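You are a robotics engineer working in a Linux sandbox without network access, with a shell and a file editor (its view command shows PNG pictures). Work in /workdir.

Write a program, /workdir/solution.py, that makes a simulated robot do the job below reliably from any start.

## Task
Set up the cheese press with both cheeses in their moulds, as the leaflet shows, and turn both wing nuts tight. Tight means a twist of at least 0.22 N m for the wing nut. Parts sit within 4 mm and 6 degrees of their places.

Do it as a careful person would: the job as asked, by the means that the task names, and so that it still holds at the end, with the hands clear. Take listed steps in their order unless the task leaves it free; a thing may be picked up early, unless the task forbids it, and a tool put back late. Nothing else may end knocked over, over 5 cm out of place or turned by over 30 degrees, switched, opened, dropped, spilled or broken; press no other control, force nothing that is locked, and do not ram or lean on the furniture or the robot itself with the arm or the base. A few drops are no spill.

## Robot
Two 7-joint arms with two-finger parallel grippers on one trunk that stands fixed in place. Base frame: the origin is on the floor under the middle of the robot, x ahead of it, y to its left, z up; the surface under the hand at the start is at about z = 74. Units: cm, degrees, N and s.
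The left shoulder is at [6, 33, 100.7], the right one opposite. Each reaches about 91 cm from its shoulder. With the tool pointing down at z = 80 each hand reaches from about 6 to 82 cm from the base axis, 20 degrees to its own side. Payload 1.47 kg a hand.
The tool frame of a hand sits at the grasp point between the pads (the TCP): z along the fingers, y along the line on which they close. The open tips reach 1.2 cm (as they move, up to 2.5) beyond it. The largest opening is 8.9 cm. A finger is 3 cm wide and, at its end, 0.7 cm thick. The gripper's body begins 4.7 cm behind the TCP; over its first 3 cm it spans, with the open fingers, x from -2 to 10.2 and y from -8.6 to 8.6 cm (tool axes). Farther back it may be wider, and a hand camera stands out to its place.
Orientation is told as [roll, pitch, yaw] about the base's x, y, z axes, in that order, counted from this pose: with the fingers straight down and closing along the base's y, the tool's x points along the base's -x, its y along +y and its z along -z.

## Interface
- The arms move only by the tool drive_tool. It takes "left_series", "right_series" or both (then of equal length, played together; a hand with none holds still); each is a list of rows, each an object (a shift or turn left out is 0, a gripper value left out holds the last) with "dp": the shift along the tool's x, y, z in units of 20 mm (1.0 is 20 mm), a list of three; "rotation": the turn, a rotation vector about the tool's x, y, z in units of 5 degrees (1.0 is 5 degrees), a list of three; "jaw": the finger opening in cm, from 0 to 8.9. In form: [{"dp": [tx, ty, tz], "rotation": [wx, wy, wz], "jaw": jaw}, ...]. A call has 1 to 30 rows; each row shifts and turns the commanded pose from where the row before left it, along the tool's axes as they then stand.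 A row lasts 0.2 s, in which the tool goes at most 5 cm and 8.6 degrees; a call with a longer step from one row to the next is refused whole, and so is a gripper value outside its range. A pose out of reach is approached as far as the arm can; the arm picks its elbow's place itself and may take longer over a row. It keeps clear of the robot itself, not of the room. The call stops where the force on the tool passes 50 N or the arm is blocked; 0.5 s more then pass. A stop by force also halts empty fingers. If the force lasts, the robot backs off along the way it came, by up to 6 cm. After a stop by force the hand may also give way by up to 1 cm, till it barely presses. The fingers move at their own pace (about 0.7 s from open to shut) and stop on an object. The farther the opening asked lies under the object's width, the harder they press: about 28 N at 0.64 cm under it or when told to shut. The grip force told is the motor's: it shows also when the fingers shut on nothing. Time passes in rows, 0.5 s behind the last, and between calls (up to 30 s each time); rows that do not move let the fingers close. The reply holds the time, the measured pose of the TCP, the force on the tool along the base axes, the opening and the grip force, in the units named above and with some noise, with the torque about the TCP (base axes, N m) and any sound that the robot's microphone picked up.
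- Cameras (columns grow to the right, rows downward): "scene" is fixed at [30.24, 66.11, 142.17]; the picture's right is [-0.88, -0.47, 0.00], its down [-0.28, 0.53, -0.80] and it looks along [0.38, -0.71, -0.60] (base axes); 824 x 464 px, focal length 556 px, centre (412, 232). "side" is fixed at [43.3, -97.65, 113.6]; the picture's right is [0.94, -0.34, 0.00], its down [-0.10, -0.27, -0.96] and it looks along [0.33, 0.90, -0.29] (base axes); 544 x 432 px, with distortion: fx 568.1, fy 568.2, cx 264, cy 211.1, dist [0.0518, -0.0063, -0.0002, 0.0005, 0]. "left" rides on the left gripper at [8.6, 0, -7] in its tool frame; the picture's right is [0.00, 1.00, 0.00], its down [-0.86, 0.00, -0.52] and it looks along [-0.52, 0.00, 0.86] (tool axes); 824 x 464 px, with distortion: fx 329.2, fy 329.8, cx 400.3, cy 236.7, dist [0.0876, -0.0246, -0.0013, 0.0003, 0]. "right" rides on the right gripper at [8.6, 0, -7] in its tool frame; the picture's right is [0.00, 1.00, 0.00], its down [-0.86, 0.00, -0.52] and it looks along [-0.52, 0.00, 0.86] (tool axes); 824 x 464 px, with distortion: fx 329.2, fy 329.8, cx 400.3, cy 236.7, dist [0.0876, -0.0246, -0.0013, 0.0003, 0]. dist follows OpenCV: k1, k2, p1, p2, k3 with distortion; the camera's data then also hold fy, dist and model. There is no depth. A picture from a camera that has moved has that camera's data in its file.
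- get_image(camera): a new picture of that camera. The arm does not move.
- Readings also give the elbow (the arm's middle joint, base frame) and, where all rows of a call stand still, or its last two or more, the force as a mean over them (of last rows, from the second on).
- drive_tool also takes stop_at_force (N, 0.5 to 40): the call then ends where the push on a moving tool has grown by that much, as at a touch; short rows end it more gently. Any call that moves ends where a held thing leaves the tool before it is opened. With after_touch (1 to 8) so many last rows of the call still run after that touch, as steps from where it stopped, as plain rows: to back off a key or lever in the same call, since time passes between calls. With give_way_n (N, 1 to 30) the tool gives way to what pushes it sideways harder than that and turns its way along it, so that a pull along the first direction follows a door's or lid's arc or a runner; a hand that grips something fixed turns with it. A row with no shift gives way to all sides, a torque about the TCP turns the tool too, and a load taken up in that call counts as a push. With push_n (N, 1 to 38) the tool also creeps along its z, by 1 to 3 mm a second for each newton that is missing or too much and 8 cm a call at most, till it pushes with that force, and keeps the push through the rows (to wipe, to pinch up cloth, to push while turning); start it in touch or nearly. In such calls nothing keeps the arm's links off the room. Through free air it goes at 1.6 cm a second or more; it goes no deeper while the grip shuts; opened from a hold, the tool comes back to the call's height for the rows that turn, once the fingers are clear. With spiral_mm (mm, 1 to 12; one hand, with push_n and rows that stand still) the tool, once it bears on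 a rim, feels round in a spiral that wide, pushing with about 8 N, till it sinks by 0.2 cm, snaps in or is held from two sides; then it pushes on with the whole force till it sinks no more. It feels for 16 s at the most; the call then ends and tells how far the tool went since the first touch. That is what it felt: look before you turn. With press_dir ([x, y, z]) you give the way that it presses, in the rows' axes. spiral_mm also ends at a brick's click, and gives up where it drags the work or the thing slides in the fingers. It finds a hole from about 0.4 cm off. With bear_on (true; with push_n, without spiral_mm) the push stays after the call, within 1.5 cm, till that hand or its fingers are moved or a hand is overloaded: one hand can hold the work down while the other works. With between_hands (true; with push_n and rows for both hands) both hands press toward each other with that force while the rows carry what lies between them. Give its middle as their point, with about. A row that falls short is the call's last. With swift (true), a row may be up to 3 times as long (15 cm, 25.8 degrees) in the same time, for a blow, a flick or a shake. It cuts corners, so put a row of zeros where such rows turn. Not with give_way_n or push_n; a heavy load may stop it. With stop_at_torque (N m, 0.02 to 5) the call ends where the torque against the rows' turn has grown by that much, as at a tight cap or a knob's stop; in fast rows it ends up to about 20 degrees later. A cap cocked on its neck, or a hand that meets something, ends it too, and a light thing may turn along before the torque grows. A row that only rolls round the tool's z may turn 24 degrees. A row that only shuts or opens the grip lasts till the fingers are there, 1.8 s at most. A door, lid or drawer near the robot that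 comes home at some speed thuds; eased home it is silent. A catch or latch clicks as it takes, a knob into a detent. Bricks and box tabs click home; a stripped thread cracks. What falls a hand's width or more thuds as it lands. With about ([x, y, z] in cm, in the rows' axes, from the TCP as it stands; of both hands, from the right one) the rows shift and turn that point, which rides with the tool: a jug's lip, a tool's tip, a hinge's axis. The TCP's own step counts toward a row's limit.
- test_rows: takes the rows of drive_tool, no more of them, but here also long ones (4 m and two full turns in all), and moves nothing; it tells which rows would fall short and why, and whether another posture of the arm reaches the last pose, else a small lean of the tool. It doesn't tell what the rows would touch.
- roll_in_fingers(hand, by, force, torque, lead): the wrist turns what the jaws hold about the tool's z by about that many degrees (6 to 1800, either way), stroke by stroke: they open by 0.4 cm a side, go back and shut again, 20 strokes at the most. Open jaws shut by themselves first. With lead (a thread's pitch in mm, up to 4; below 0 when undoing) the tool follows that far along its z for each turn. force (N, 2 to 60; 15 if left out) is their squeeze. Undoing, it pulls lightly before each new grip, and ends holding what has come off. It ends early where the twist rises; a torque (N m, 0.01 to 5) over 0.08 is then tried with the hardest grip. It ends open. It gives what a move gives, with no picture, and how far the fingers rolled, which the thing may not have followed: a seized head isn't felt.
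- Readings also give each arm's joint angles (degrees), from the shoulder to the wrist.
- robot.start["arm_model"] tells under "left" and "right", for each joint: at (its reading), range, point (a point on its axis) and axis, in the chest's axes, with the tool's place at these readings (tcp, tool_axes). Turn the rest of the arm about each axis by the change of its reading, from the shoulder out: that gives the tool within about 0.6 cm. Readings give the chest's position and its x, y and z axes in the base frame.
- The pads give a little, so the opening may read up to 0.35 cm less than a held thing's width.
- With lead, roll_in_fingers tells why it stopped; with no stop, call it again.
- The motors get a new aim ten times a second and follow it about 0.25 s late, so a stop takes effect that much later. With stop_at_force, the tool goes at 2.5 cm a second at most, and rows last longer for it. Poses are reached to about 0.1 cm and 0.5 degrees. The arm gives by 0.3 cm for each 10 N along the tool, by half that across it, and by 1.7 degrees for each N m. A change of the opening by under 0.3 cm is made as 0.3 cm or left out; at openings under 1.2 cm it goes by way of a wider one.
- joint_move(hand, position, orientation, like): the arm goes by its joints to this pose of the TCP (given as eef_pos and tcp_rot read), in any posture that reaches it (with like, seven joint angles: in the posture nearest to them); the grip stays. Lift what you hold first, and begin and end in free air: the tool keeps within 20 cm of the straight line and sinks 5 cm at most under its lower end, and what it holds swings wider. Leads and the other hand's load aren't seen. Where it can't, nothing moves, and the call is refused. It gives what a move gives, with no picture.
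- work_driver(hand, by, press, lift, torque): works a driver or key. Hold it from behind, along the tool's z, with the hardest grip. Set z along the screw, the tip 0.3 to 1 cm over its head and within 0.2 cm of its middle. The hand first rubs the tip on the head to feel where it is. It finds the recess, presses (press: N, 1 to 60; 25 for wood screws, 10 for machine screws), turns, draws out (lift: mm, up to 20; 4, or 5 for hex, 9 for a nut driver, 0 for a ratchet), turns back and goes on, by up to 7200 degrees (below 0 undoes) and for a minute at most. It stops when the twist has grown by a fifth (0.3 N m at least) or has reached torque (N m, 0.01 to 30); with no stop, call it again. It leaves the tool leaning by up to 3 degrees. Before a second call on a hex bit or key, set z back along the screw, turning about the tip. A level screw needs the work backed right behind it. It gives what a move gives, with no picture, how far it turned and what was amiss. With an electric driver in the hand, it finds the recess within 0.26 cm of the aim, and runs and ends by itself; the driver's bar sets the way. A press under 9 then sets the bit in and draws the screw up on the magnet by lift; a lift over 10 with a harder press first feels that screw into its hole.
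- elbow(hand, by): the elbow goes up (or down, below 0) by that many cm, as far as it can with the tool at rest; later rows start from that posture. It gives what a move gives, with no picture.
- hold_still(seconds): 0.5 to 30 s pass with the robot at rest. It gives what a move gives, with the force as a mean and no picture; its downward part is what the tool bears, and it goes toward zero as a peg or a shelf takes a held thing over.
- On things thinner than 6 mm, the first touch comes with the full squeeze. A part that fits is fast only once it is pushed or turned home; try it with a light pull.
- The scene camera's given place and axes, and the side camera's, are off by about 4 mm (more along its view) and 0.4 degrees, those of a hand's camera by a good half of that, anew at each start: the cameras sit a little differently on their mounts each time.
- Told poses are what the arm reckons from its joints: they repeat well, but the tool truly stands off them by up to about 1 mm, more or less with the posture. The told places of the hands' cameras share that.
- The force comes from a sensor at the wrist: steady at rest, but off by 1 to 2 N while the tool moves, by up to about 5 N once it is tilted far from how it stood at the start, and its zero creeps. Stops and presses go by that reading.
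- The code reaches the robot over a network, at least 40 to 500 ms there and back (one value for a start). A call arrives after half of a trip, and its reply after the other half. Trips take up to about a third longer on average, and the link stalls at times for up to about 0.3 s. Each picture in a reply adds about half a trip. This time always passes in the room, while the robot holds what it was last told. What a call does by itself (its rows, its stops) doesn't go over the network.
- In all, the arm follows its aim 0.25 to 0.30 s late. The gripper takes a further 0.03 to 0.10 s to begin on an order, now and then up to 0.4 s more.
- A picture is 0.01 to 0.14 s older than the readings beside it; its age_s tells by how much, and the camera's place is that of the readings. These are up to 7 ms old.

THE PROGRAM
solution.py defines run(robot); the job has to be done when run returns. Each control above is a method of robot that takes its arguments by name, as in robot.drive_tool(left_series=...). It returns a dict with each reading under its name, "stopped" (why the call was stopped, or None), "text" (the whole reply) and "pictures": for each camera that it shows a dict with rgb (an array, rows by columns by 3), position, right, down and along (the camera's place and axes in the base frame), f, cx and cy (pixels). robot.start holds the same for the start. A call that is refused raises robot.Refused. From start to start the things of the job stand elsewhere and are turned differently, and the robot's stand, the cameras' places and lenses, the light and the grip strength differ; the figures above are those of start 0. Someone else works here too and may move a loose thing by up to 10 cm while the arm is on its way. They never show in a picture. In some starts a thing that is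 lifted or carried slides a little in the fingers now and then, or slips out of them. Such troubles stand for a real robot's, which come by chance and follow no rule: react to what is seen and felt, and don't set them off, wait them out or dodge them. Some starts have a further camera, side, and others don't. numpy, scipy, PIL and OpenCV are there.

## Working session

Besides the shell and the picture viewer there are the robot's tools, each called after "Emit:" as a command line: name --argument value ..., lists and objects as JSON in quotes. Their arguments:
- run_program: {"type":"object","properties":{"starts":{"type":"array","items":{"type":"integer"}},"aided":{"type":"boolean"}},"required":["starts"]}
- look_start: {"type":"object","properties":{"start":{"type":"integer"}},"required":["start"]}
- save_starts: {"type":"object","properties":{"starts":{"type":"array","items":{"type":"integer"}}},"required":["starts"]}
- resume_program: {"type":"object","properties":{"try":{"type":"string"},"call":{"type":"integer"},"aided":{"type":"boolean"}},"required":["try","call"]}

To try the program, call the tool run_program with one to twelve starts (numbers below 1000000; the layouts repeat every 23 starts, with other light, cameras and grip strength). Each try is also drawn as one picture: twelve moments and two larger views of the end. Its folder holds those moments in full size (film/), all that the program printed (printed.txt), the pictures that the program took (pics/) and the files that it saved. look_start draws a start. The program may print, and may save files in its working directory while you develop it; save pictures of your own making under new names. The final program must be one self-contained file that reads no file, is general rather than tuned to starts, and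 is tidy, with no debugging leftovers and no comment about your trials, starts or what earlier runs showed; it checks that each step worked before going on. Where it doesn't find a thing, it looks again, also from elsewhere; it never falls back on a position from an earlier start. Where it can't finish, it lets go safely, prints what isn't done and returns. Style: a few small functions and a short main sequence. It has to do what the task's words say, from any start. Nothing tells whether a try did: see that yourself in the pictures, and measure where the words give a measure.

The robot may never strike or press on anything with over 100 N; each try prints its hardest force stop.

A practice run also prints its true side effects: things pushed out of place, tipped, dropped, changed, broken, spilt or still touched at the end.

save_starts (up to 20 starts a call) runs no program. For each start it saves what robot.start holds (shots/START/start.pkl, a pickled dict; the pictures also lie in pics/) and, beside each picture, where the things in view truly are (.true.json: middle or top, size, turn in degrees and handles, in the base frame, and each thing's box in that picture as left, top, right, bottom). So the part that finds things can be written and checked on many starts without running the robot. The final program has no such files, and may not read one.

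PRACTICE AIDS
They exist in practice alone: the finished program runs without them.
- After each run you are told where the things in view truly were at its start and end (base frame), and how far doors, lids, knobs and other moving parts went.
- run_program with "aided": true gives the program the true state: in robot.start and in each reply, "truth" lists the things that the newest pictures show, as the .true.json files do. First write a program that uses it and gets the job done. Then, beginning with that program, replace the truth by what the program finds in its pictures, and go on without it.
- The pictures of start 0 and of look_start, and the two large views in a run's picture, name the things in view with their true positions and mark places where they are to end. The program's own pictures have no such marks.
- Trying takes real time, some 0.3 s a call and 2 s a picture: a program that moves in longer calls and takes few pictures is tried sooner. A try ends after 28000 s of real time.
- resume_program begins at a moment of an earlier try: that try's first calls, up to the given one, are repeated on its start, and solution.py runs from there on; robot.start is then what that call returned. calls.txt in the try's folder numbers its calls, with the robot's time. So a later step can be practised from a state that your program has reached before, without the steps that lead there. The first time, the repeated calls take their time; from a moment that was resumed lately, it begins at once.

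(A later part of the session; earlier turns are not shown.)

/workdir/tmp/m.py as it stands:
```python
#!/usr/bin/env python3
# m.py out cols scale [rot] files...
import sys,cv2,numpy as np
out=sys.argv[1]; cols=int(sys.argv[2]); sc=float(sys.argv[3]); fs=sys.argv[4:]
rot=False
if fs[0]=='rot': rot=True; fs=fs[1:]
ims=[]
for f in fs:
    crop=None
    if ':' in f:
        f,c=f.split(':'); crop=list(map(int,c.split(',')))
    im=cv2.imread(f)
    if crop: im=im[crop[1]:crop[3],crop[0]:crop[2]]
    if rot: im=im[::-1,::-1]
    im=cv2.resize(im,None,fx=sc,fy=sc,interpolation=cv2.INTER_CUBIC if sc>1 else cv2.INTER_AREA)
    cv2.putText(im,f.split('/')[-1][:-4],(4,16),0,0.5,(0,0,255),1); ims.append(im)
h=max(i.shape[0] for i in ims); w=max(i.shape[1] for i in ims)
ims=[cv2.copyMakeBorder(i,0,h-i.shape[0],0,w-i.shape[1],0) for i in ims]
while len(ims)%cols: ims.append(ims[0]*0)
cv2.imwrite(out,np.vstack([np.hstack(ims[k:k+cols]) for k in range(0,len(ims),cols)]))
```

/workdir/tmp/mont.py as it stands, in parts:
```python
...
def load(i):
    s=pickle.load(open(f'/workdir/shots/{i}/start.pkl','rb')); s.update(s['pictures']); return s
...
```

Emit:
run_program --starts '[0]' --aided true

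```text
start 0: the program ran to its end; ended at 137 s after 134 calls; force stops 0; side effects: none; picture: runs/004_start0/film.png
truly, at the start (base frame, cm): press bed middle [67.9, -11.1, 82.4], turned 87.0 degrees; drain board middle [50.1, -3.7, 76.8], turned -9.0 degrees; cheese mould middle [73.0, 11.3, 77.7], turned 93.0 degrees; small round cheese middle [64.0, 11.5, 76.7], turned -90.0 degrees; follower middle [74.5, -29.5, 77.3], turned -90.0 degrees; cheese mould middle [81.7, 26.1, 77.7], turned -3.0 degrees; small round cheese middle [63.1, 28.0, 76.7], turned -120.0 degrees; follower middle [63.8, -30.8, 77.3], turned -68.0 degrees; press bar middle [77.5, -41.0, 75.7], turned -17.0 degrees; wing nut middle [46.5, 6.9, 74.9], turned -31.0 degrees; wing nut middle [53.2, -24.6, 75.8], turned 83.0 degrees; cheese press parts board middle [65.5, -9.5, 74.4], turned -90.0 degrees
truly, at the end (base frame, cm): press bed middle [67.9, -11.1, 82.4], turned 87.0 degrees; drain board middle [50.1, -3.7, 76.8], turned -9.0 degrees; cheese mould middle [73.0, 11.3, 77.7], turned 93.0 degrees; small round cheese middle [64.0, 11.5, 76.7], turned -90.0 degrees; follower middle [74.5, -29.5, 77.3], turned -90.0 degrees; cheese mould middle [81.7, 26.1, 77.7], turned -3.0 degrees; small round cheese middle [63.1, 28.0, 76.7], turned -120.0 degrees; follower middle [63.8, -30.8, 77.3], turned -68.0 degrees; press bar middle [77.5, -41.0, 75.7], turned -17.0 degrees; wing nut middle [46.5, 6.9, 74.9], turned -31.0 degrees; wing nut middle [53.2, -24.6, 75.8], turned 83.0 degrees; cheese press parts board middle [65.5, -9.5, 74.4], turned -90.0 degrees
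 -130.7] [175.1, -15.6, -145.5, 116.1, -173.2, -21.3, 151.5] 6.01 None
fing4.6 86.1 [47.04, -6.23, 87.87] [0.7, 31.8, -130.7] [175.1, -15.6, -145.5, 116.1, -173.2, -21.3, 151.5] 4.6 None
fing1.8 88.5 [47.04, -6.23, 87.87] [0.7, 31.8, -130.7] [175.1, -15.6, -145.5, 116.1, -173.2, -21.3, 151.5] 1.79 None
fing0 91.0 [47.04, -6.23, 87.87] [0.7, 31.8, -130.7] [175.1, -15.6, -145.5, 116.1, -173.2, -21.3, 151.5] 0.0 None
grip 98.7 [39.87, 12.07, 100.15] [0.0, -7.9, -90.0] [166.2, -115.7, -27.8, 121.4, -85.5, 147.1, -175.5] 8.89 None
grip 101.6 [39.87, 12.07, 100.15] [0.0, -7.9, -90.0] [166.2, -115.7, -27.8, 121.4, -85.5, 147.1, -175.5] 8.89 None
grip 102.8 [39.87, 12.07, 100.15] [0.0, -7.9, -90.0] [166.2, -115.7, -27.8, 121.4, -85.5, 147.1, -175.5] 8.89 None
grip 104.1 [39.87, 12.07, 100.14] [0.0, -7.9, -90.0] [166.2, -115.7, -27.8, 121.4, -85.5, 147.1, -175.5] 8.89 None
grip 106.4 [39.87, 12.07, 100.15] [0.0, -7.9, -90.0] [166.2, -115.7, -27.8, 121.4, -85.5, 147.1, -175.5] 8.89 None
grip 108.8 [39.87, 12.07, 100.15] [0.0, -7.9, -90.0] [166.2, -115.7, -27.8, 121.4, -85.5, 147.1, -175.5] 8.89 None
grip 110.0 [39.87, 12.07, 100.15] [0.0, -7.9, -90.0] [166.2, -115.7, -27.8, 121.4, -85.5, 147.1, -175.5] 8.89 None
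grip 111.2 [39.87, 12.07, 100.15] [0.0, -7.9, -90.0] [166.2, -115.7, -27.8, 121.4, -85.5, 147.1, -175.5] 8.89 None
grip 113.7 [39.87, 12.07, 100.15] [0.0, -7.9, -90.0] [166.2, -115.7, -27.8, 121.4, -85.5, 147.1, -175.5] 8.89 None
grip 116.3 [39.87, 12.07, 100.14] [0.0, -7.9, -90.0] [166.2, -115.7, -27.8, 121.4, -85.5, 147.1, -175.5] 8.89 None
mould 121.3 [39.79, 12.01, 100.15] [0.0, -7.9, -90.0] [166.2, -115.7, -27.9, 121.5, -85.3, 147.1, -175.4] 8.89 None
mould 123.4 [39.75, 12.09, 100.15] [-0.2, -7.5, -90.0] [166.2, -115.5, -28.0, 121.2, -85.0, 147.3, -175.1] 8.89 None
mould 125.6 [39.75, 12.08, 100.05] [-0.2, -7.5, -90.0] [166.1, -115.6, -28.1, 121.3, -85.1, 147.3, -175.1] 8.89 None
mould 127.7 [39.75, 12.08, 100.05] [-0.2, -7.5, -90.0] [166.1, -115.6, -28.1, 121.3, -85.1, 147.3, -175.1] 8.89 None
cheese 129.8 [39.75, 12.08, 100.05] [-0.2, -7.5, -90.0] [166.1, -115.6, -28.1, 121.3, -85.1, 147.3, -175.1] 8.89 None
cheese 131.9 [39.7, 12.17, 100.06] [-0.2, -7.5, -90.5] [166.1, -115.7, -28.0, 121.4, -84.9, 147.3, -175.6] 8.89 None
nut2 134.1 [39.61, 12.13, 100.04] [-0.4, -7.0, -90.4] [166.2, -115.3, -28.2, 121.0, -84.5, 147.5, -175.1] 8.89 None
nut2 136.2 [39.55, 12.08, 99.95] [-0.4, -7.0, -90.9] [166.2, -115.5, -28.3, 121.2, -84.5, 147.4, -175.5] 8.89 None
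```

```bash
cd /workdir; ls runs/004_start0; head -48 runs/004_start0/printed.txt | cut -c1-220
```

```text
calls.txt
film
film.png
log.pkl
pics
printed.txt
solution.py
a 5.7 [50.03, -20.11, 100.02] [0.0, 0.0, -90.4] [65.8, -4.8, -47.9, 114.9, -3.8, 68.3, -70.3] 8.89 None
still 6.7 [49.98, -20.07, 100.03] [0.2, 0.0, -90.1] [65.8, -5.0, -47.8, 115.2, -4.1, 68.1, -70.2] 8.89 None
still 7.6 [49.99, -20.07, 100.03] [0.2, -0.1, -90.1] [65.8, -5.0, -47.8, 115.2, -4.1, 68.1, -70.2] 8.89 None
still 8.5 [49.98, -20.07, 100.03] [0.2, -0.1, -90.1] [65.8, -5.0, -47.8, 115.2, -4.1, 68.1, -70.2] 8.89 None
b 11.2 [50.06, -19.99, 100.0] [0.0, -0.1, -170.0] [58.7, -4.0, -41.0, 114.8, -2.9, 68.3, 8.7] 8.89 None
hold 12.9 [50.02, -19.95, 100.01] [0.1, -0.1, -169.8] [58.7, -4.1, -41.0, 114.9, -2.9, 68.4, 8.7] 8.89 None
still 14.0 [50.02, -19.95, 100.01] [0.1, -0.1, -169.8] [58.7, -4.1, -41.0, 114.9, -2.9, 68.4, 8.7] 8.89 None
still 15.0 [50.02, -19.95, 100.01] [0.1, -0.1, -169.8] [58.7, -4.1, -41.0, 114.9, -2.9, 68.4, 8.7] 8.89 None
bed 17.7 [65.91, -12.16, 96.63] [-0.2, 30.0, -160.3] [55.7, 17.8, -38.7, 110.8, 23.9, 26.5, -17.3] 8.89 None
bed 20.9 [67.33, -13.87, 96.62] [-0.2, 30.1, -119.9] [30.4, 22.0, -22.3, 97.4, 42.3, 49.2, -74.1] 8.89 None
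bed 25.2 [65.89, -9.8, 96.61] [0.1, 30.2, 160.1] [77.8, 34.8, -61.8, 100.7, 13.6, 39.4, 38.0] 8.89 None
bed 28.4 [69.34, -9.82, 96.57] [-0.1, 10.0, -160.1] [43.5, 38.5, -35.6, 72.3, 24.1, 66.1, -12.0] 8.89 None
bed 32.1 [57.29, -15.27, 99.17] [0.5, 54.7, -159.6] [43.7, -4.2, -23.8, 147.7, 3.5, -18.5, -4.9] 8.89 None
bed 36.1 [64.04, -6.44, 95.68] [17.5, 10.1, -98.5] [156.8, -32.5, -121.2, 98.2, -40.5, 48.6, -30.3] 8.89 None
bed 41.1 [68.14, -17.66, 95.74] [-17.4, 10.0, 138.7] [154.9, -26.4, -135.0, 98.9, -23.9, 43.5, 68.1] 8.89 None
fol 44.5 [62.52, -30.03, 86.68] [-0.2, 30.0, 179.7] [141.1, -18.2, -141.6, 128.0, -50.7, 11.2, 43.1] 8.89 None
fol 47.5 [54.45, -27.99, 88.53] [0.0, 60.0, 170.0] [153.9, 2.0, -144.4, 145.7, -142.8, 27.3, 157.0] 8.89 None
bar 51.6 [69.52, -40.67, 89.5] [3.3, 34.0, -128.7] [156.4, -70.7, -151.8, 23.8, -176.2, -71.1, 111.4] 8.89 None
nut 55.0 [53.3, -27.69, 87.14] [-0.2, 31.2, -170.5] [176.5, -10.3, -171.9, 120.6, -175.0, -18.2, 170.2] 8.89 None
nut 57.1 [52.86, -27.46, 86.36] [-0.9, 31.1, -171.6] [176.5, -10.3, -171.7, 122.0, -174.6, -16.9, 170.9] 8.89 None
nut 59.3 [52.88, -27.45, 86.07] [-1.6, 29.8, -172.0] [175.4, -11.5, -171.0, 120.8, -173.9, -18.3, 170.0] 8.89 None
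nut 62.3 [47.52, -24.6, 78.52] [0.1, 55.0, 179.8] [155.8, -9.0, -141.5, 155.8, -156.7, 40.4, 165.4] 8.89 None
drain 66.3 [48.21, -6.71, 87.63] [-0.2, 29.9, -120.0] [169.9, -23.0, -143.0, 109.0, -170.5, -28.7, 134.4] 8.89 None
drain 68.5 [48.46, -6.27, 87.67] [-0.3, 27.4, -120.2] [176.0, -24.1, -147.4, 105.2, -173.8, -31.9, 139.3] 8.89 None
drain 70.7 [48.5, -6.34, 87.7] [-0.3, 27.4, -120.7] [176.2, -23.9, -147.6, 105.4, -173.7, -31.7, 139.7] 8.89 None
drain 73.0 [47.26, -5.99, 87.63] [1.5, 32.0, -129.3] [176.3, -16.0, -146.8, 115.9, -172.4, -20.7, 149.4] 8.89 None
fing8.9 81.2 [47.04, -6.23, 87.87] [1.3, 31.6, -130.4] [176.5, -15.3, -146.6, 116.0, -174.1, -21.3, 152.6] 8.89 None
fing6 83.7 [47.04, -6.23, 87.87] [0.7, 31.8, -130.7] [175.1, -15.6, -145.5, 116.1, -173.2, -21.3, 151.5] 6.01 None
fing4.6 86.1 [47.04, -6.23, 87.87] [0.7, 31.8, -130.7] [175.1, -15.6, -145.5, 116.1, -173.2, -21.3, 151.5] 4.6 None
fing1.8 88.5 [47.04, -6.23, 87.87] [0.7, 31.8, -130.7] [175.1, -15.6, -145.5, 116.1, -173.2, -21.3, 151.5] 1.79 None
fing0 91.0 [47.04, -6.23, 87.87] [0.7, 31.8, -130.7] [175.1, -15.6, -145.5, 116.1, -173.2, -21.3, 151.5] 0.0 None
grip 98.7 [39.87, 12.07, 100.15] [0.0, -7.9, -90.0] [166.2, -115.7, -27.8, 121.4, -85.5, 147.1, -175.5] 8.89 None
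grip 101.6 [39.87, 12.07, 100.15] [0.0, -7.9, -90.0] [166.2, -115.7, -27.8, 121.4, -85.5, 147.1, -175.5] 8.89 None
grip 102.8 [39.87, 12.07, 100.15] [0.0, -7.9, -90.0] [166.2, -115.7, -27.8, 121.4, -85.5, 147.1, -175.5] 8.89 None
grip 104.1 [39.87, 12.07, 100.14] [0.0, -7.9, -90.0] [166.2, -115.7, -27.8, 121.4, -85.5, 147.1, -175.5] 8.89 None
grip 106.4 [39.87, 12.07, 100.15] [0.0, -7.9, -90.0] [166.2, -115.7, -27.8, 121.4, -85.5, 147.1, -175.5] 8.89 None
grip 108.8 [39.87, 12.07, 100.15] [0.0, -7.9, -90.0] [166.2, -115.7, -27.8, 121.4, -85.5, 147.1, -175.5] 8.89 None
grip 110.0 [39.87, 12.07, 100.15] [0.0, -7.9, -90.0] [166.2, -115.7, -27.8, 121.4, -85.5, 147.1, -175.5] 8.89 None
grip 111.2 [39.87, 12.07, 100.15] [0.0, -7.9, -90.0] [166.2, -115.7, -27.8, 121.4, -85.5, 147.1, -175.5] 8.89 None
grip 113.7 [39.87, 12.07, 100.15] [0.0, -7.9, -90.0] [166.2, -115.7, -27.8, 121.4, -85.5, 147.1, -175.5] 8.89 None
grip 116.3 [39.87, 12.07, 100.14] [0.0, -7.9, -90.0] [166.2, -115.7, -27.8, 121.4, -85.5, 147.1, -175.5] 8.89 None
mould 121.3 [39.79, 12.01, 100.15] [0.0, -7.9, -90.0] [166.2, -115.7, -27.9, 121.5, -85.3, 147.1, -175.4] 8.89 None
mould 123.4 [39.75, 12.09, 100.15] [-0.2, -7.5, -90.0] [166.2, -115.5, -28.0, 121.2, -85.0, 147.3, -175.1] 8.89 None
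mould 125.6 [39.75, 12.08, 100.05] [-0.2, -7.5, -90.0] [166.1, -115.6, -28.1, 121.3, -85.1, 147.3, -175.1] 8.89 None
mould 127.7 [39.75, 12.08, 100.05] [-0.2, -7.5, -90.0] [166.1, -115.6, -28.1, 121.3, -85.1, 147.3, -175.1] 8.89 None
cheese 129.8 [39.75, 12.08, 100.05] [-0.2, -7.5, -90.0] [166.1, -115.6, -28.1, 121.3, -85.1, 147.3, -175.1] 8.89 None
cheese 131.9 [39.7, 12.17, 100.06] [-0.2, -7.5, -90.5] [166.1, -115.7, -28.0, 121.4, -84.9, 147.3, -175.6] 8.89 None
nut2 134.1 [39.61, 12.13, 100.04] [-0.4, -7.0, -90.4] [166.2, -115.3, -28.2, 121.0, -84.5, 147.5, -175.1] 8.89 None
```

```bash
cd /workdir; python3 -c "
import pickle
L=pickle.load(open('runs/004_start0/log.pkl','rb'))
print(L[-1][3]['text'][-700:]); print(L[9][3]['text'][-500:])
print({k:v for k,v in L[0][2].items() if k!='rgb'})
"; ls runs/004_start0/pics | grep png | tr '\n' ' '; P=runs/004_start0/pics; python3 tmp/m.py tmp/a.png 3 0.66 $(ls $P/*right.png | sed -n 2,24p)
```

```text
9, 0.29, 0.15]
left_ft_torque: [0.0, 0.02, -0.02]
left_finger_gap: 8.89
left_grasp_force: 0.0
left_joint angles: [166.2, -115.5, -28.3, 121.2, -84.5, 147.4, -175.5]
left_elbow: [34.22, 37.31, 92.31]
right_eef_pos: [41.86, -21.67, 96.47]
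right_tcp_rot: [-3.5, 10.3, -159.7]
right_contact_force: [0.4, 0.0, -0.1]
right_mean force: [0.42, 0.04, -0.21]
right_ft_torque: [0.0, 0.07, 0.02]
right_finger_gap: 1.79
right_grasp_force: 0.1
right_joint angles: [166.0, -2.9, -151.0, 112.9, -176.2, -54.7, 172.3]
right_elbow: [12.51, -32.0, 129.69]
left joints allow a turn about the tool's z of: [0.0, -360.0]
chest position: [0.01, -0.01, 100.69]
chest axes: [[1.0, 0.0, 0.0], [0.0, 1.0, 0.0], [0.0, 0.0, 1.0]]
ht_eef_pos: [69.52, -40.67, 89.5]
right_tcp_rot: [3.3, 34.0, -128.7]
right_contact_force: [0.4, -0.6, 0.4]
right_mean force: [0.32, -0.78, 0.48]
right_ft_torque: [0.04, 0.09, 0.05]
right_finger_gap: 8.89
right_grasp_force: 0.1
right_joint angles: [156.4, -70.7, -151.8, 23.8, -176.2, -71.1, 111.4]
right_elbow: [33.71, -42.39, 105.99]
right joints allow a turn about the tool's z of: [70.0, -280.0]
chest position: [0.01, -0.01, 100.69]
chest axes: [[1.0, 0.0, 0.0], [0.0, 1.0, 0.0], [0.0, 0.0, 1.0]]
{'position': array([ 69.57, -10.82, 107.09]), 'right': array([ 0.339 , -0.9407, -0.0015]), 'down': array([-0.9406, -0.339 ,  0.0191]), 'along': array([-0.0185, -0.0052, -0.9998]), 'f': 329.2, 'cx': 400.3, 'cy': 236.7, 'fy': 329.8, 'dist': array([ 0.0876, -0.0246, -0.0013,  0.0003,  0.    ]), 'model': 'radial', 'age_s': 0.031}
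000_left.png 000_right.png 000_scene.png 000_side.png 015_right.png 018_right.png 022_right.png 025_right.png 029_right.png 032_right.png 036_right.png 040_right.png 043_right.png 047_right.png 050_right.png 054_right.png 057_right.png 061_right.png 064_right.png 068_right.png 071_right.png 075_right.png 082_right.png 085_right.png 089_right.png 092_right.png 096_right.png 101_left.png 104_left.png 107_side.png 109_scene.png 112_left.png 115_left.png 118_side.png 120_scene.png 123_left.png 126_left.png 132_left.png 135_left.png 139_left.png 142_left.png 145_left.png 148_left.png 152_left.png 155_left.png 
```

View /workdir/tmp/a.png

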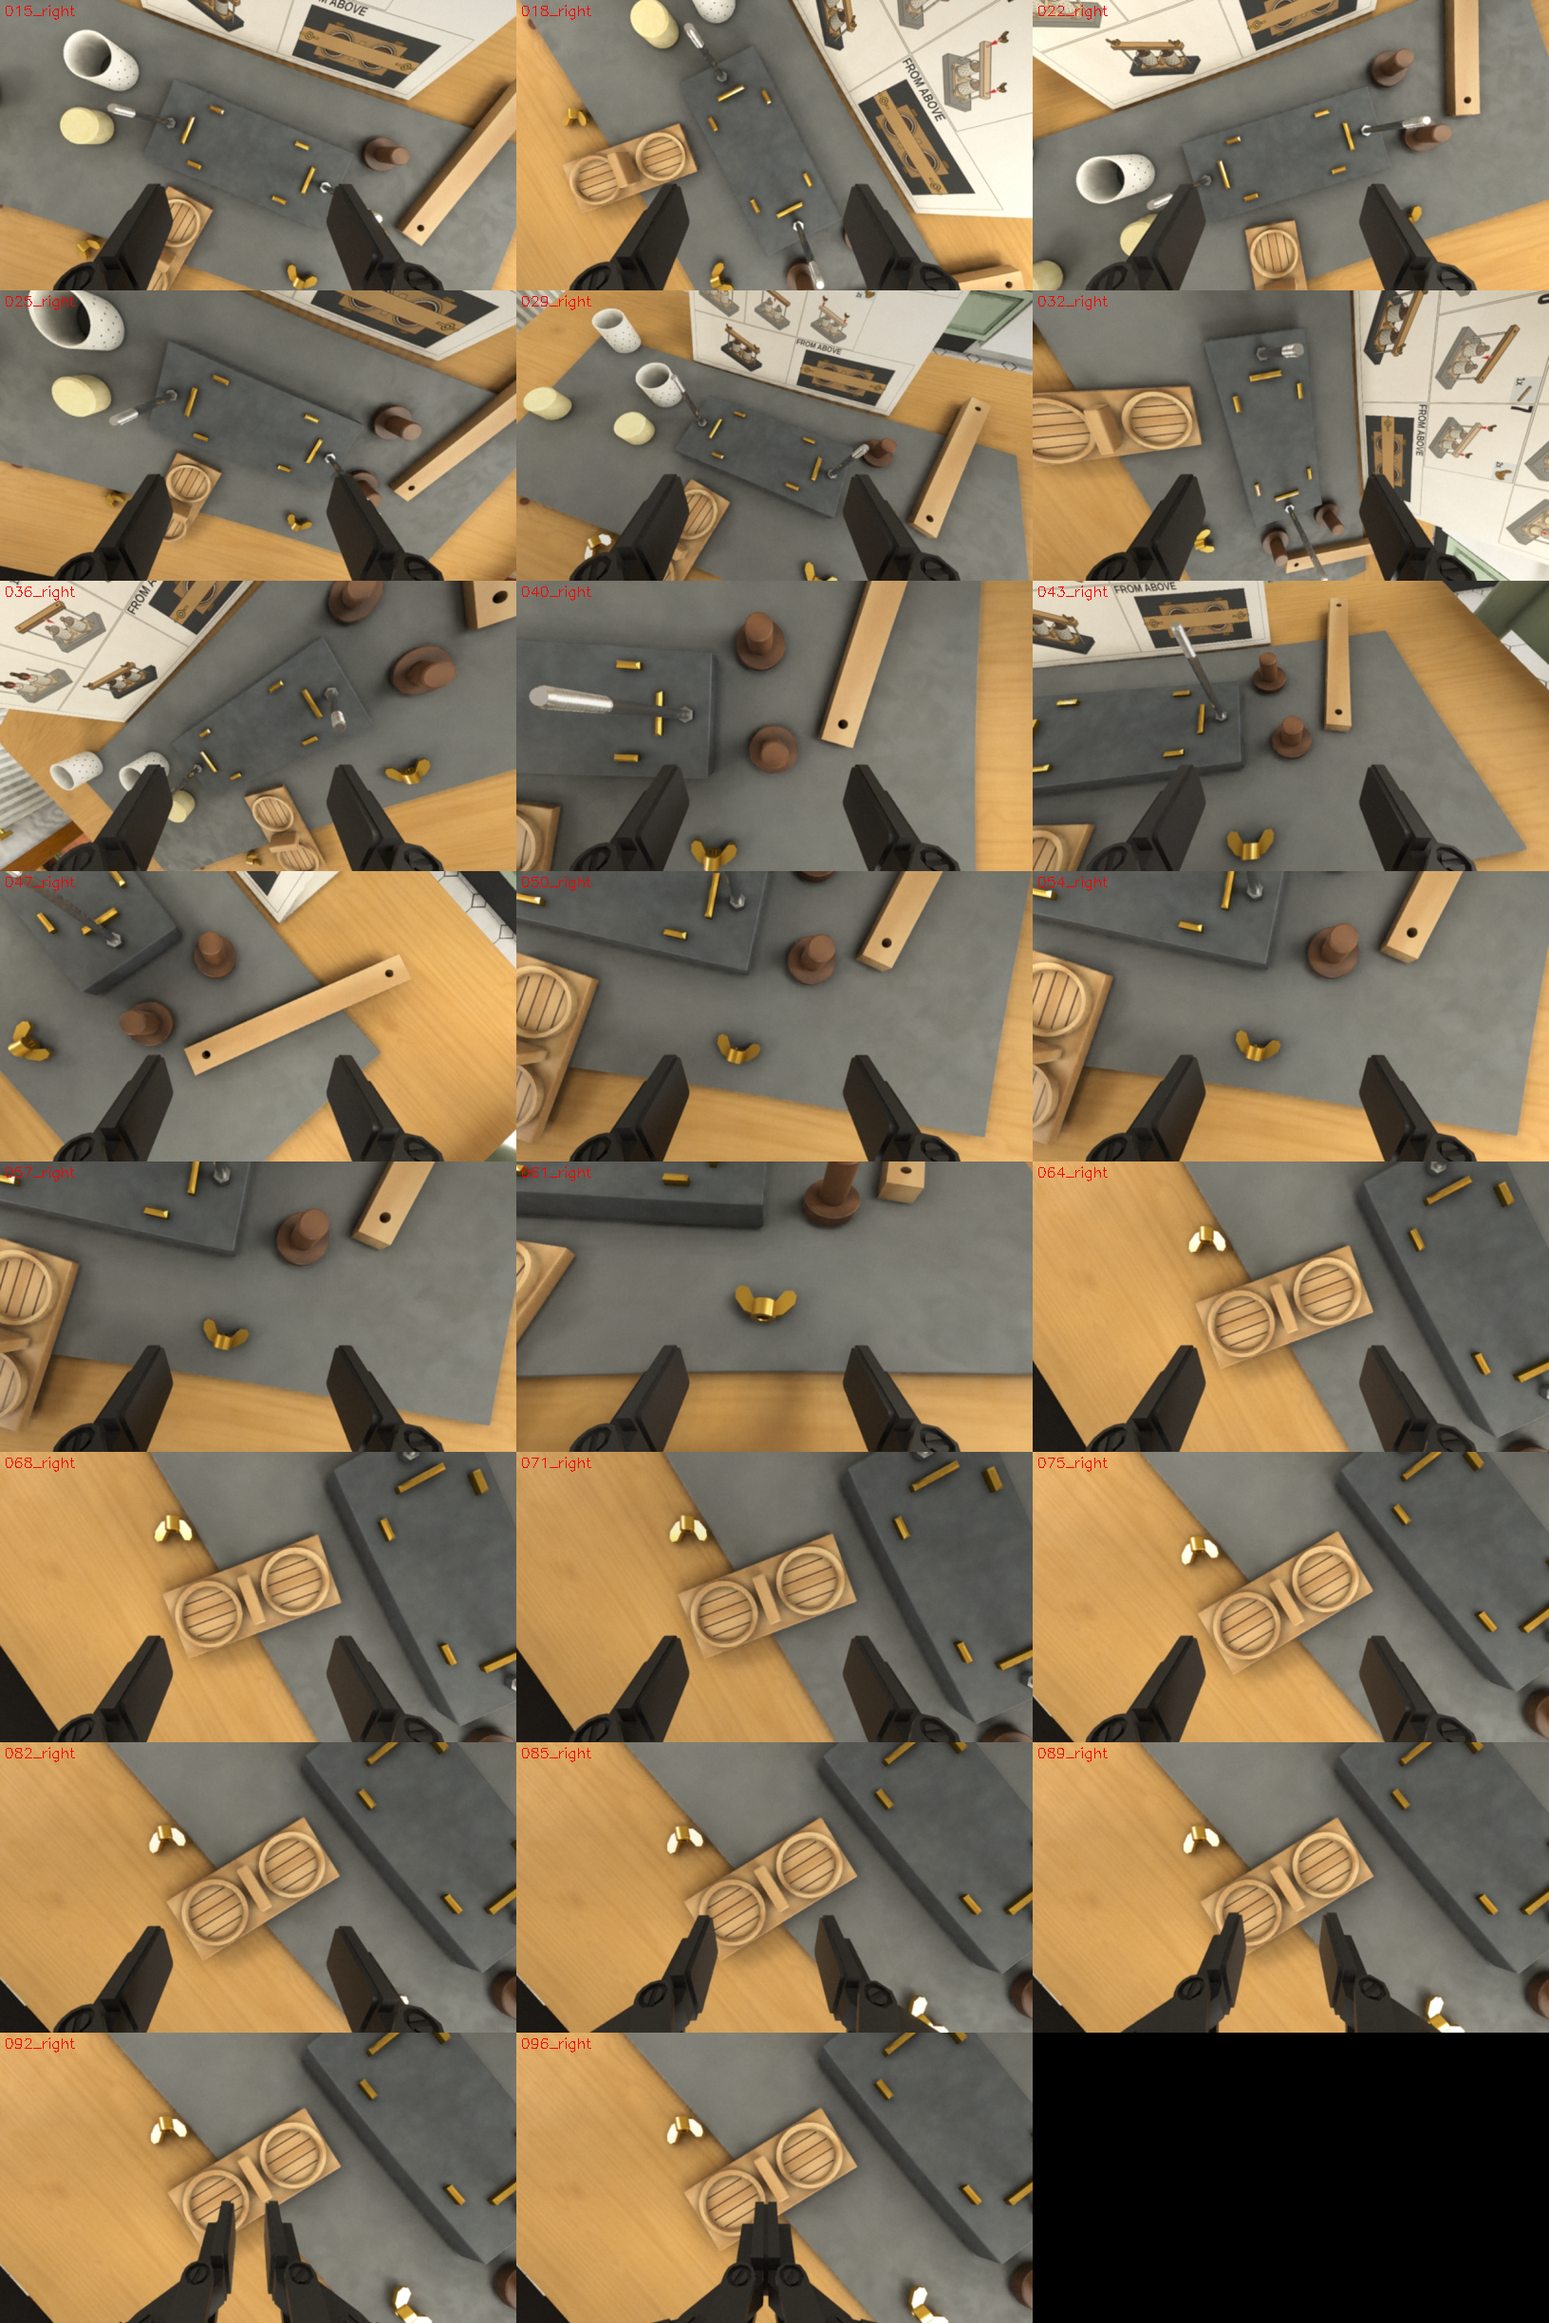

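```bash
cd /workdir; cat > dev/base1.py <<'E'
import numpy as np, cv2, pickle
from scipy.spatial.transform import Rotation as Rot
DOWN=np.diag([-1.,1.,-1.])
def rpy(r,p,y): return Rot.from_euler('xyz',[r,p,y],degrees=True).as_matrix()@DOWN
def to_rpy(R): return Rot.from_matrix(R@DOWN).as_euler('xyz',degrees=True)
def turn(axis,deg): return cv2.Rodrigues(np.radians(deg)*np.asarray(axis,float))[0]
X,Y,Z=np.eye(3)
def T(az,t,spin=0): return turn(Z,az)@turn(Y,-t)@turn(Z,180+spin)@DOWN
class Kin:
    def __init__(s,model,chest):
        s.at=np.array(model['at']); s.lim=np.array(model['range']); s.pt=np.array(model['point'])+chest
        s.ax=np.array(model['axis']); s.ax/=np.linalg.norm(s.ax,axis=1)[:,None]
        s.tcp=np.array(model['tcp'])+chest; s.R=np.array(model['tool_axes']).T
    def fk(s,q):
        R=np.eye(3); t=np.zeros(3); P=[];A=[]
        for p,a,d in zip(s.pt,s.ax,q-s.at):
            P.append(R@p+t); A.append(R@a); Q=turn(a,d); t=t+R@(p-Q@p); R=R@Q
        return R@s.tcp+t,R@s.R,np.array(P),np.array(A)
    def ik(s,p,R,q0=None):
        if q0 is None:
            best=None
            side=-s.ax[0][2]; d=p-s.pt[0]; az=np.degrees(np.arctan2(d[1],d[0]))
            for j7 in (0,-120,120):
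                q=s.ik(p,R,np.array([-side*az,15,0,100,0,50,j7],float))
                if q is not None and (best is None or abs(q[2])+abs(q[4])<abs(best[2])+abs(best[4])): best=q
            return best
        q=q0.copy()
        for it in range(60):
            pp,RR,P,A=s.fk(q)
            e=np.r_[p-pp,20*cv2.Rodrigues(R@RR.T)[0].ravel()]
            if np.linalg.norm(e)<0.02: return q
            J=np.vstack([np.cross(A,pp-P).T,20*A.T])*np.array([1,1,.3,1,1,1,1])
            dq=np.degrees(J.T@np.linalg.solve(J@J.T+np.eye(6)*1.0,e))*np.array([1,1,.3,1,1,1,1])
            q=q+dq*min(1,25/abs(dq).max()); q=np.clip(q,s.lim[:,0]+3,s.lim[:,1]-3); q[3]=max(q[3],27)
        return None
class Bot:
    def __init__(s,robot):
        s.r=robot; s.last=robot.start
        s.kin={h:Kin(robot.start['arm_model'][h],np.array(robot.start['chest position'])) for h in('left','right')}
    def pose(s,h):
        return np.array(s.last[h+'_eef_pos'],float), rpy(*s.last[h+'_tcp_rot'])
    def rows(s,h,p,R,step=4.5,astep=8.0,jaw=None):
        p0,R0=s.pose(h)
        if R is None: R=R0
        rv=Rot.from_matrix(R0.T@R).as_rotvec()
        n=max(1,int(np.ceil(max(np.linalg.norm(p-p0)/step,np.degrees(np.linalg.norm(rv))/astep))))
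        out=[]
        for i in range(n):
            Ri=R0@Rot.from_rotvec(rv*i/n).as_matrix()
            row={'dp':list(map(float,Ri.T@(p-p0)/n/2)),'rotation':list(map(float,np.degrees(rv)/n/5))}
            if jaw is not None: row['jaw']=jaw
            out.append(row)
        return out
    def move(s,h,p,R=None,step=4.5,astep=8.0,jaw=None,**kw):
        rows=s.rows(h,np.array(p,float),R,step,astep,jaw)
        for i in range(0,len(rows),30):
            s.last=s.r.drive_tool(**{h+'_series':rows[i:i+30]},**kw)
            if s.last['stopped']: print('STOP',s.last['stopped']); break
        return s.last
    def go(s,h,p,R):
        p=np.array(p,float); q=s.kin[h].ik(p,R)
        if q is None: print('no ik',h,p,to_rpy(R)); return False
        try: s.last=s.r.joint_move(hand=h,position=list(map(float,p)),orientation=list(map(float,to_rpy(R))),like=list(map(float,q)))
        except s.r.Refused as e: print('refused',h,p,to_rpy(R).round(),q.round(),e); return False
        pp,RR=s.pose(h)
        print('go',h,s.last['time'],(pp-p).round(2),np.degrees(cv2.Rodrigues(RR@R.T)[0].ravel()).round(1),q.round(),s.last[h+'_joint angles'],s.last['stopped'])
        return True
    def jaw(s,h,j):
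        s.last=s.r.drive_tool(**{h+'_series':[{'jaw':j}]}); return s.last
    def pic(s,cam):
        r=s.r.get_image(camera=cam); return r['pictures'][cam]
E
cat > tmp/t1.py <<'E'
import sys; sys.path.insert(0,'dev')
from base1 import *
import time
s=pickle.load(open('shots/0/start.pkl','rb'))
K={h:Kin(s['arm_model'][h],np.array(s['chest position'])) for h in('left','right')}
L=pickle.load(open('runs/004_start0/log.pkl','rb'))
for l in L[::4]:
  for h in K:
    r=l[3]; p,R,P,A=K[h].fk(np.array(r[h+'_joint angles']))
    print(h,(p-r[h+'_eef_pos']).round(2),np.degrees(cv2.Rodrigues(R@rpy(*r[h+'_tcp_rot']).T)[0].ravel()).round(2))
for h in K:
    p,R,P,A=K[h].fk(np.zeros(7)); print(p.round(2),R.round(2),P.round(2),A.round(2),sep='\n')
t=time.time()
for h,p,R in [('right',[66,-12,96],T(20,30)),('left',[66,12,96],T(-20,30)),('left',[68.5,0.6,92.7],T(-20,0)),('left',[68.5,0.6,92.7],T(-20,3)),('left',[50,0.6,78],T(100,60))]:
    print(K[h].ik(np.array(p,float),R))
print(time.time()-t)
E
python3 tmp/t1.py
```

```text
left [-0.02 -0.01 -0.02] [-0.01  0.    0.01]
right [ 0.02  0.03 -0.  ] [ 0.   -0.09  0.1 ]
left [0.   0.01 0.01] [-0.01  0.    0.11]
right [ 0.   -0.05 -0.12] [ 0.02  0.12 -0.02]
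left [0.   0.01 0.01] [-0.01  0.    0.11]
right [0.05 0.02 0.02] [-0.01 -0.04  0.1 ]
left [0.   0.01 0.01] [-0.01  0.    0.11]
right [-0.01 -0.05 -0.03] [-0.03 -0.03  0.03]
left [0.   0.01 0.01] [-0.01  0.    0.11]
right [ 0.01  0.02 -0.05] [0.06 0.04 0.05]
left [ 0.01 -0.07  0.02] [-0.03 -0.01 -0.07]
right [-0.01  0.03 -0.04] [-0.04  0.05 -0.01]
left [ 0.03 -0.03  0.01] [-0.04 -0.06  0.1 ]
right [ 0.04 -0.04 -0.06] [-0.07  0.06 -0.11]
left [ 0.03 -0.03  0.01] [-0.04 -0.06  0.1 ]
right [ 0.   -0.01 -0.05] [-0.03  0.11  0.02]
left [ 0.03 -0.03  0.02] [-0.04 -0.06  0.1 ]
right [ 0.   -0.01 -0.05] [-0.03  0.11  0.02]
left [ 0.04  0.04 -0.02] [0.06 0.   0.18]
right [0.   0.03 0.02] [0.04 0.   0.01]
left [ 0.   -0.    0.01] [-0.12  0.04  0.02]
right [0.   0.03 0.02] [0.04 0.   0.01]
[ -4.09  32.99 188.92]
[[-1.  0. -0.]
 [-0. -1. -0.]
 [-0. -0.  1.]]
[[  6.01  32.99 100.69]
 [  6.01  32.99 100.69]
 [  6.01  32.99 129.99]
 [ 11.26  32.99 129.99]
 [  3.51  32.99 164.24]
 [  3.51  32.99 164.24]
 [ -4.09  32.98 173.94]]
[[ 0.  0. -1.]
 [-0.  1.  0.]
 [ 0.  0. -1.]
 [-0.  1.  0.]
 [ 0.  0. -1.]
 [-0.  1. -0.]
 [ 0.  0. -1.]]
[ -4.09 -33.02 188.93]
[[-1. -0.  0.]
 [ 0. -1.  0.]
 [ 0.  0.  1.]]
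[[  6.01 -33.01 100.69]
 [  6.01 -33.01 100.69]
 [  6.01 -33.01 129.99]
 [ 11.26 -33.01 129.99]
 [  3.5  -33.01 164.24]
 [  3.5  -33.01 164.24]
 [ -4.09 -33.01 173.95]]
[[ 0.  0.  1.]
 [-0.  1.  0.]
 [ 0. -0.  1.]
 [ 0.  1.  0.]
 [-0.  0.  1.]
 [ 0.  1. -0.]
 [ 0.  0.  1.]]
[ 1.92097990e+01  1.46542689e+01  5.90695668e-02  1.11815519e+02
  8.81035094e-01  2.35338879e+01 -1.44772495e+00]
[ 1.91856667e+01  1.46633870e+01  6.17621255e-02  1.11813246e+02
  9.18284507e-01  2.35288313e+01 -1.50477103e+00]
None
[27.59562835 52.70363735 -0.14830176 45.67508179 -0.27735024 78.62628366
  7.55161405]
None
0.06798768043518066
```

```bash
cd /workdir; cat dev/base1.py > solution.py; cat >> solution.py <<'E'
def run(robot):
    b=Bot(robot); log=[]
    def still(h,n=1):
        b.last=robot.drive_tool(**{h+'_series':[{'dp':[0,0,0]}]*n})
    def shot(h,tag,cam=None):
        p=b.pic(cam or h); log.append((tag,cam or h,p,{k:v for k,v in b.last.items() if k not in('pictures',)}))
    def view(h,c,R,d,tag):
        a=R@np.array([-0.518,0,0.855]); cam=np.array(c)-a*d
        p=cam-R@np.array([8.6,0,-7])
        if b.go(h,p,R): shot(h,tag)
    b.go('right',[38,-30,105],T(0,20))
    b.go('left',[45,20,103],T(-10,30))
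    view('left',[68,12,77],T(-20,30),26,'mould')
    view('left',[68,12,77],T(20,30),26,'mould')
    view('left',[68,12,77],T(-20,60),30,'mould')
    view('left',[66,12,77],T(-20,5),28,'mould')
    view('left',[73,12,77],T(-20,30),20,'mould')
    view('left',[63,28,77],T(0,30),19,'cheese')
    view('left',[63,28,77],T(0,-5),19,'cheese')
    view('left',[63,28,77],T(0,65),19,'cheese')
    view('left',[46.5,6.9,75],T(-30,30),17,'nut2')
    view('left',[46.5,6.9,75],T(-30,0),17,'nut2')
    view('left',[46.5,6.9,75],T(-30,0,70),17,'nut2')
    view('left',[46.5,6.9,75],T(-30,0,-70),17,'nut2')
    view('left',[46.5,6.9,75],T(-30,0,150),17,'nut2')
    view('left',[50,-3.7,76],T(-30,0),22,'drain')
    view('left',[50,-3.7,76],T(-30,0,90),22,'drain')
    view('left',[50,-3.7,76],T(-30,0,-90),22,'drain')
    view('left',[50,-3.7,76],T(-90,60),24,'drain')
    b.go('left',[45,20,103],T(-10,30))
    b.go('right',[45,-12,100],T(0,0))
    b.go('left',[45,8,96],T(-90,110)); shot('left','grip')
    b.jaw('right',1.8); shot('left','grip')
    b.go('right',[45,-12,100],T(-90,0)); shot('left','grip')
    b.jaw('right',4.6); shot('left','grip')
    b.jaw('right',8.9); shot('left','grip')
    b.go('right',[45,-12,100],T(90,0)); shot('left','grip')
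    b.go('right',[45,-12,100],T(45,0)); shot('left','grip')
    b.go('right',[45,-20,92],T(0,0)); shot('left','grip');shot('left','grip','side')
    b.go('right',[45,-20,92],T(90,0)); shot('left','grip');shot('left','grip','side')
    b.go('right',[45,-20,92],T(45,0)); shot('left','grip');shot('left','grip','side')
    pickle.dump(log,open('log.pkl','wb'))
E
```

```text
(no output)
```

Emit:
run_program --starts '[0]' --aided true

```text
start 0: the program ran to its end; ended at 94 s after 61 calls; force stops 0; side effects: none; picture: runs/005_start0/film.png
truly, at the start (base frame, cm): press bed middle [67.9, -11.1, 82.4], turned 87.0 degrees; drain board middle [50.1, -3.7, 76.8], turned -9.0 degrees; cheese mould middle [73.0, 11.3, 77.7], turned 93.0 degrees; small round cheese middle [64.0, 11.5, 76.7], turned -90.0 degrees; follower middle [74.5, -29.5, 77.3], turned -90.0 degrees; cheese mould middle [81.7, 26.1, 77.7], turned -3.0 degrees; small round cheese middle [63.1, 28.0, 76.7], turned -120.0 degrees; follower middle [63.8, -30.8, 77.3], turned -68.0 degrees; press bar middle [77.5, -41.0, 75.7], turned -17.0 degrees; wing nut middle [46.5, 6.9, 74.9], turned -31.0 degrees; wing nut middle [53.2, -24.6, 75.8], turned 83.0 degrees; cheese press parts board middle [65.5, -9.5, 74.4], turned -90.0 degrees
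truly, at the end (base frame, cm): press bed middle [67.9, -11.1, 82.4], turned 87.0 degrees; drain board middle [50.1, -3.7, 76.8], turned -9.0 degrees; cheese mould middle [73.0, 11.3, 77.7], turned 93.0 degrees; small round cheese middle [64.0, 11.5, 76.7], turned -90.0 degrees; follower middle [74.5, -29.5, 77.3], turned -90.0 degrees; cheese mould middle [81.7, 26.1, 77.7], turned -3.0 degrees; small round cheese middle [56.3, 30.2, 76.7], turned -111.0 degrees; follower middle [63.8, -30.8, 77.3], turned -68.0 degrees; press bar middle [77.5, -41.0, 75.7], turned -17.0 degrees; wing nut middle [46.5, 6.9, 74.9], turned -31.0 degrees; wing nut middle [53.2, -24.6, 75.8], turned 83.0 degrees; cheese press parts board middle [65.5, -9.5, 74.4], turned -90.0 degrees
 -74.   3.] [12.9, 37.8, -1.6, 151.9, 10.4, -74.3, 3.0] None
go left 32.1 [-0.    0.01  0.07] [-0.1 -0.3  0.1] [ 41.   5.  -2. 156.  19. -12. -11.] [41.0, 5.3, -1.9, 156.5, 21.3, -12.6, -12.7] None
go left 34.3 [-0.01  0.    0.03] [-0.2  0.  -0.1] [ 33.  14.  -0. 124.   0.  41.   3.] [32.4, 14.2, 0.3, 124.3, 0.1, 41.3, 2.5] None
go left 36.9 [ 0.01 -0.    0.03] [-0.1 -0.2 -0.1] [ 32.  14.   1. 125.  -0.  41.  73.] [33.9, 13.9, -1.4, 124.9, 0.5, 41.0, 72.1] None
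go left 40.8 [-0.03  0.02  0.05] [-0.1  0.2 -0.1] [ 34.  14.  -1. 125.   0.  41. -67.] [31.3, 14.1, 1.7, 124.5, -0.4, 41.5, -66.9] None
go left 46.3 [-0.01  0.02  0.02] [ 0.1 -0.1  0.1] [ 33.  14.  -1. 125.   0.  41. 153.] [35.1, 13.7, -2.4, 125.3, 0.7, 41.0, 152.4] None
go left 50.3 [0.03 0.02 0.05] [-0.2 -0.1 -0.1] [39. 30. -0. 91.  0. 59.  9.] [38.0, 29.7, 1.7, 91.4, -0.9, 58.8, 9.8] None
go left 53.2 [-0.02  0.04  0.03] [ 0.  -0.1 -0. ] [ 37.  24.   0. 101.  -0.  56.  97.] [37.4, 23.6, -0.4, 100.7, 0.0, 55.5, 97.1] None
go left 57.9 [-0.02 -0.02  0.02] [ 0.   0.  -0.1] [ 43.  26.  -1.  98.   0.  57. -78.] [41.1, 25.5, 1.7, 97.9, -0.9, 56.6, -76.9] None
go left 60.6 [0.   0.09 0.03] [-0.  -0.1  0.1] [  11.   18.    1.  127.   81.   59. -139.] [10.1, 17.6, 2.1, 127.4, 80.4, 58.5, -139.2] None
go left 64.8 [0.02 0.02 0.  ] [-0.1  0.1 -0.3] [ 17. -34.   3. 149.  -5.  36.  13.] [16.2, -34.0, 3.6, 148.5, -4.4, 35.9, 12.3] None
go right 66.6 [-0.05  0.05 -0.01] [ 0.  -0.2  0.1] [ 29.  -6.  -1. 118.  -0.  68.  28.] [26.8, -6.4, 1.6, 118.5, 0.1, 67.7, 28.2] None
go left 70.9 [0.05 0.03 0.  ] [ 0.1 -0.2 -0.1] [  -1.   27.    0.  134.   96.  109. -160.] [-3.8, 27.5, 2.8, 133.7, 94.9, 108.0, -160.4] None
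go right 75.6 [-0.03 -0.01  0.03] [-0.1 -0.1  0.1] [ 28.  -6.   0. 118.   0.  68. 118.] [21.5, -6.3, 6.5, 118.3, 0.6, 67.9, 117.7] None
go right 83.3 [-0.01  0.04  0.05] [-0.1 -0.1  0.1] [ 29.  -6.  -1. 118.  -0.  68. -62.] [28.4, -6.2, 0.0, 118.3, -0.2, 67.9, -61.6] None
go right 85.5 [0.   0.03 0.04] [-0.1  0.  -0.1] [ 28.  -6.   1. 118.   0.  68. -17.] [25.8, -6.1, 2.4, 118.2, 0.2, 68.0, -16.7] None
go right 87.5 [-0.01 -0.07  0.  ] [ 0.3 -0.1 -0.1] [ 19.  -8.  -0. 134.  -0.  54.  19.] [18.7, -8.1, -0.4, 134.0, 0.2, 53.9, 18.2] None
go right 90.7 [ 0.   -0.04  0.03] [ 0.1  0.1 -0.1] [ 19.  -8.  -1. 134.  -0.  54. -71.] [23.9, -7.9, -5.4, 133.6, -0.8, 54.3, -71.0] None
go right 93.1 [-0.02 -0.01  0.03] [ 0.1 -0.  -0.1] [ 18.  -8.   0. 134.   0.  54. -27.] [20.6, -7.9, -2.2, 133.7, -0.1, 54.1, -26.4] None
```

```bash
cd /workdir; R=$(ls -d runs/* | tail -1); cut -c1-200 $R/printed.txt | head -20; P=$R/pics; ls $P | grep png | tr '\n' ' '; python3 tmp/m.py tmp/a.png 3 0.66 $(ls $P/*png | grep -v /000 | tail -13 | grep left)
```

```text
go right 3.7 [-0.04 -0.01  0.02] [0.1 0.1 0.1] [  4. -49.   2. 149.  -0.  60.   6.] [4.0, -48.6, 2.0, 148.7, -0.3, 60.1, 5.6] None
go left 7.8 [0.03 0.04 0.02] [-0.2  0.1  0. ] [ 17. -34.   3. 149.  -5.  36.  13.] [16.0, -34.0, 3.8, 148.5, -4.4, 36.1, 12.7] None
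go left 9.9 [ 0.03 -0.04 -0.03] [-0.   0.1 -0. ] [ 18.  15.   0. 118.   2.  18.  -3.] [17.3, 15.1, 1.3, 117.3, 1.7, 17.7, -3.1] None
go left 12.7 [ 0.   -0.02  0.03] [ 0.1 -0.1 -0. ] [ 25.  20.   0. 106. -36.  38.  71.] [25.8, 20.0, -0.4, 105.6, -35.6, 37.8, 70.8] None
go left 15.5 [0.01 0.05 0.04] [ 0.  -0.  -0.1] [ 17.  10.  -1. 153.  -5. -43.   2.] [18.3, 10.0, -2.0, 153.0, -5.0, -43.1, 2.0] None
go left 18.9 [-0.02 -0.01 -0.  ] [-0.1 -0.2 -0.1] [19. 41.  0. 64.  0. 70. -1.] [19.0, 40.6, 0.5, 64.3, -0.3, 69.9, -0.6] None
go left 21.4 [-0.03 -0.04 -0.02] [-0.  -0.  -0.3] [ 17.  29.   1. 108.   5.  13.  -7.] [15.0, 28.7, 2.4, 108.1, 2.4, 13.3, -5.7] None
go left 23.3 [-0.07 -0.01 -0.02] [-0.1 -0.3  0.1] [ 11.  11.  -7. 138. -18.   2.  21.] [12.4, 10.6, -9.0, 138.2, -17.8, 1.1, 21.8] None
go left 25.7 [ 0.02 -0.05  0.01] [ 0.   0.  -0.1] [ 5. 33. -0. 88.  0. 64.  4.] [3.9, 33.3, 1.0, 87.6, -0.2, 64.2, 4.8] None
go left 29.7 [-0.03  0.03 -0.02] [ 0.   0.1 -0.1] [ 13.  38.  -1. 152.  11. -74.   3.] [12.9, 37.8, -1.6, 151.9, 10.4, -74.3, 3.0] None
go left 32.1 [-0.    0.01  0.07] [-0.1 -0.3  0.1] [ 41.   5.  -2. 156.  19. -12. -11.] [41.0, 5.3, -1.9, 156.5, 21.3, -12.6, -12.7] None
go left 34.3 [-0.01  0.    0.03] [-0.2  0.  -0.1] [ 33.  14.  -0. 124.   0.  41.   3.] [32.4, 14.2, 0.3, 124.3, 0.1, 41.3, 2.5] None
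go left 36.9 [ 0.01 -0.    0.03] [-0.1 -0.2 -0.1] [ 32.  14.   1. 125.  -0.  41.  73.] [33.9, 13.9, -1.4, 124.9, 0.5, 41.0, 72.1] None
go left 40.8 [-0.03  0.02  0.05] [-0.1  0.2 -0.1] [ 34.  14.  -1. 125.   0.  41. -67.] [31.3, 14.1, 1.7, 124.5, -0.4, 41.5, -66.9] None
go left 46.3 [-0.01  0.02  0.02] [ 0.1 -0.1  0.1] [ 33.  14.  -1. 125.   0.  41. 153.] [35.1, 13.7, -2.4, 125.3, 0.7, 41.0, 152.4] None
go left 50.3 [0.03 0.02 0.05] [-0.2 -0.1 -0.1] [39. 30. -0. 91.  0. 59.  9.] [38.0, 29.7, 1.7, 91.4, -0.9, 58.8, 9.8] None
go left 53.2 [-0.02  0.04  0.03] [ 0.  -0.1 -0. ] [ 37.  24.   0. 101.  -0.  56.  97.] [37.4, 23.6, -0.4, 100.7, 0.0, 55.5, 97.1] None
go left 57.9 [-0.02 -0.02  0.02] [ 0.   0.  -0.1] [ 43.  26.  -1.  98.   0.  57. -78.] [41.1, 25.5, 1.7, 97.9, -0.9, 56.6, -76.9] None
go left 60.6 [0.   0.09 0.03] [-0.  -0.1  0.1] [  11.   18.    1.  127.   81.   59. -139.] [10.1, 17.6, 2.1, 127.4, 80.4, 58.5, -139.2] None
go left 64.8 [0.02 0.02 0.  ] [-0.1  0.1 -0.3] [ 17. -34.   3. 149.  -5.  36.  13.] [16.2, -34.0, 3.6, 148.5, -4.4, 35.9, 12.3] None
000_left.png 000_right.png 000_scene.png 000_side.png 005_left.png 007_left.png 010_left.png 013_left.png 015_left.png 017_left.png 020_left.png 022_left.png 025_left.png 027_left.png 029_left.png 032_left.png 035_left.png 037_left.png 040_left.png 042_left.png 045_left.png 050_left.png 053_left.png 055_left.png 057_left.png 060_left.png 062_left.png 065_left.png 067_left.png 068_side.png 071_left.png 072_side.png 074_left.png 075_side.png 
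```

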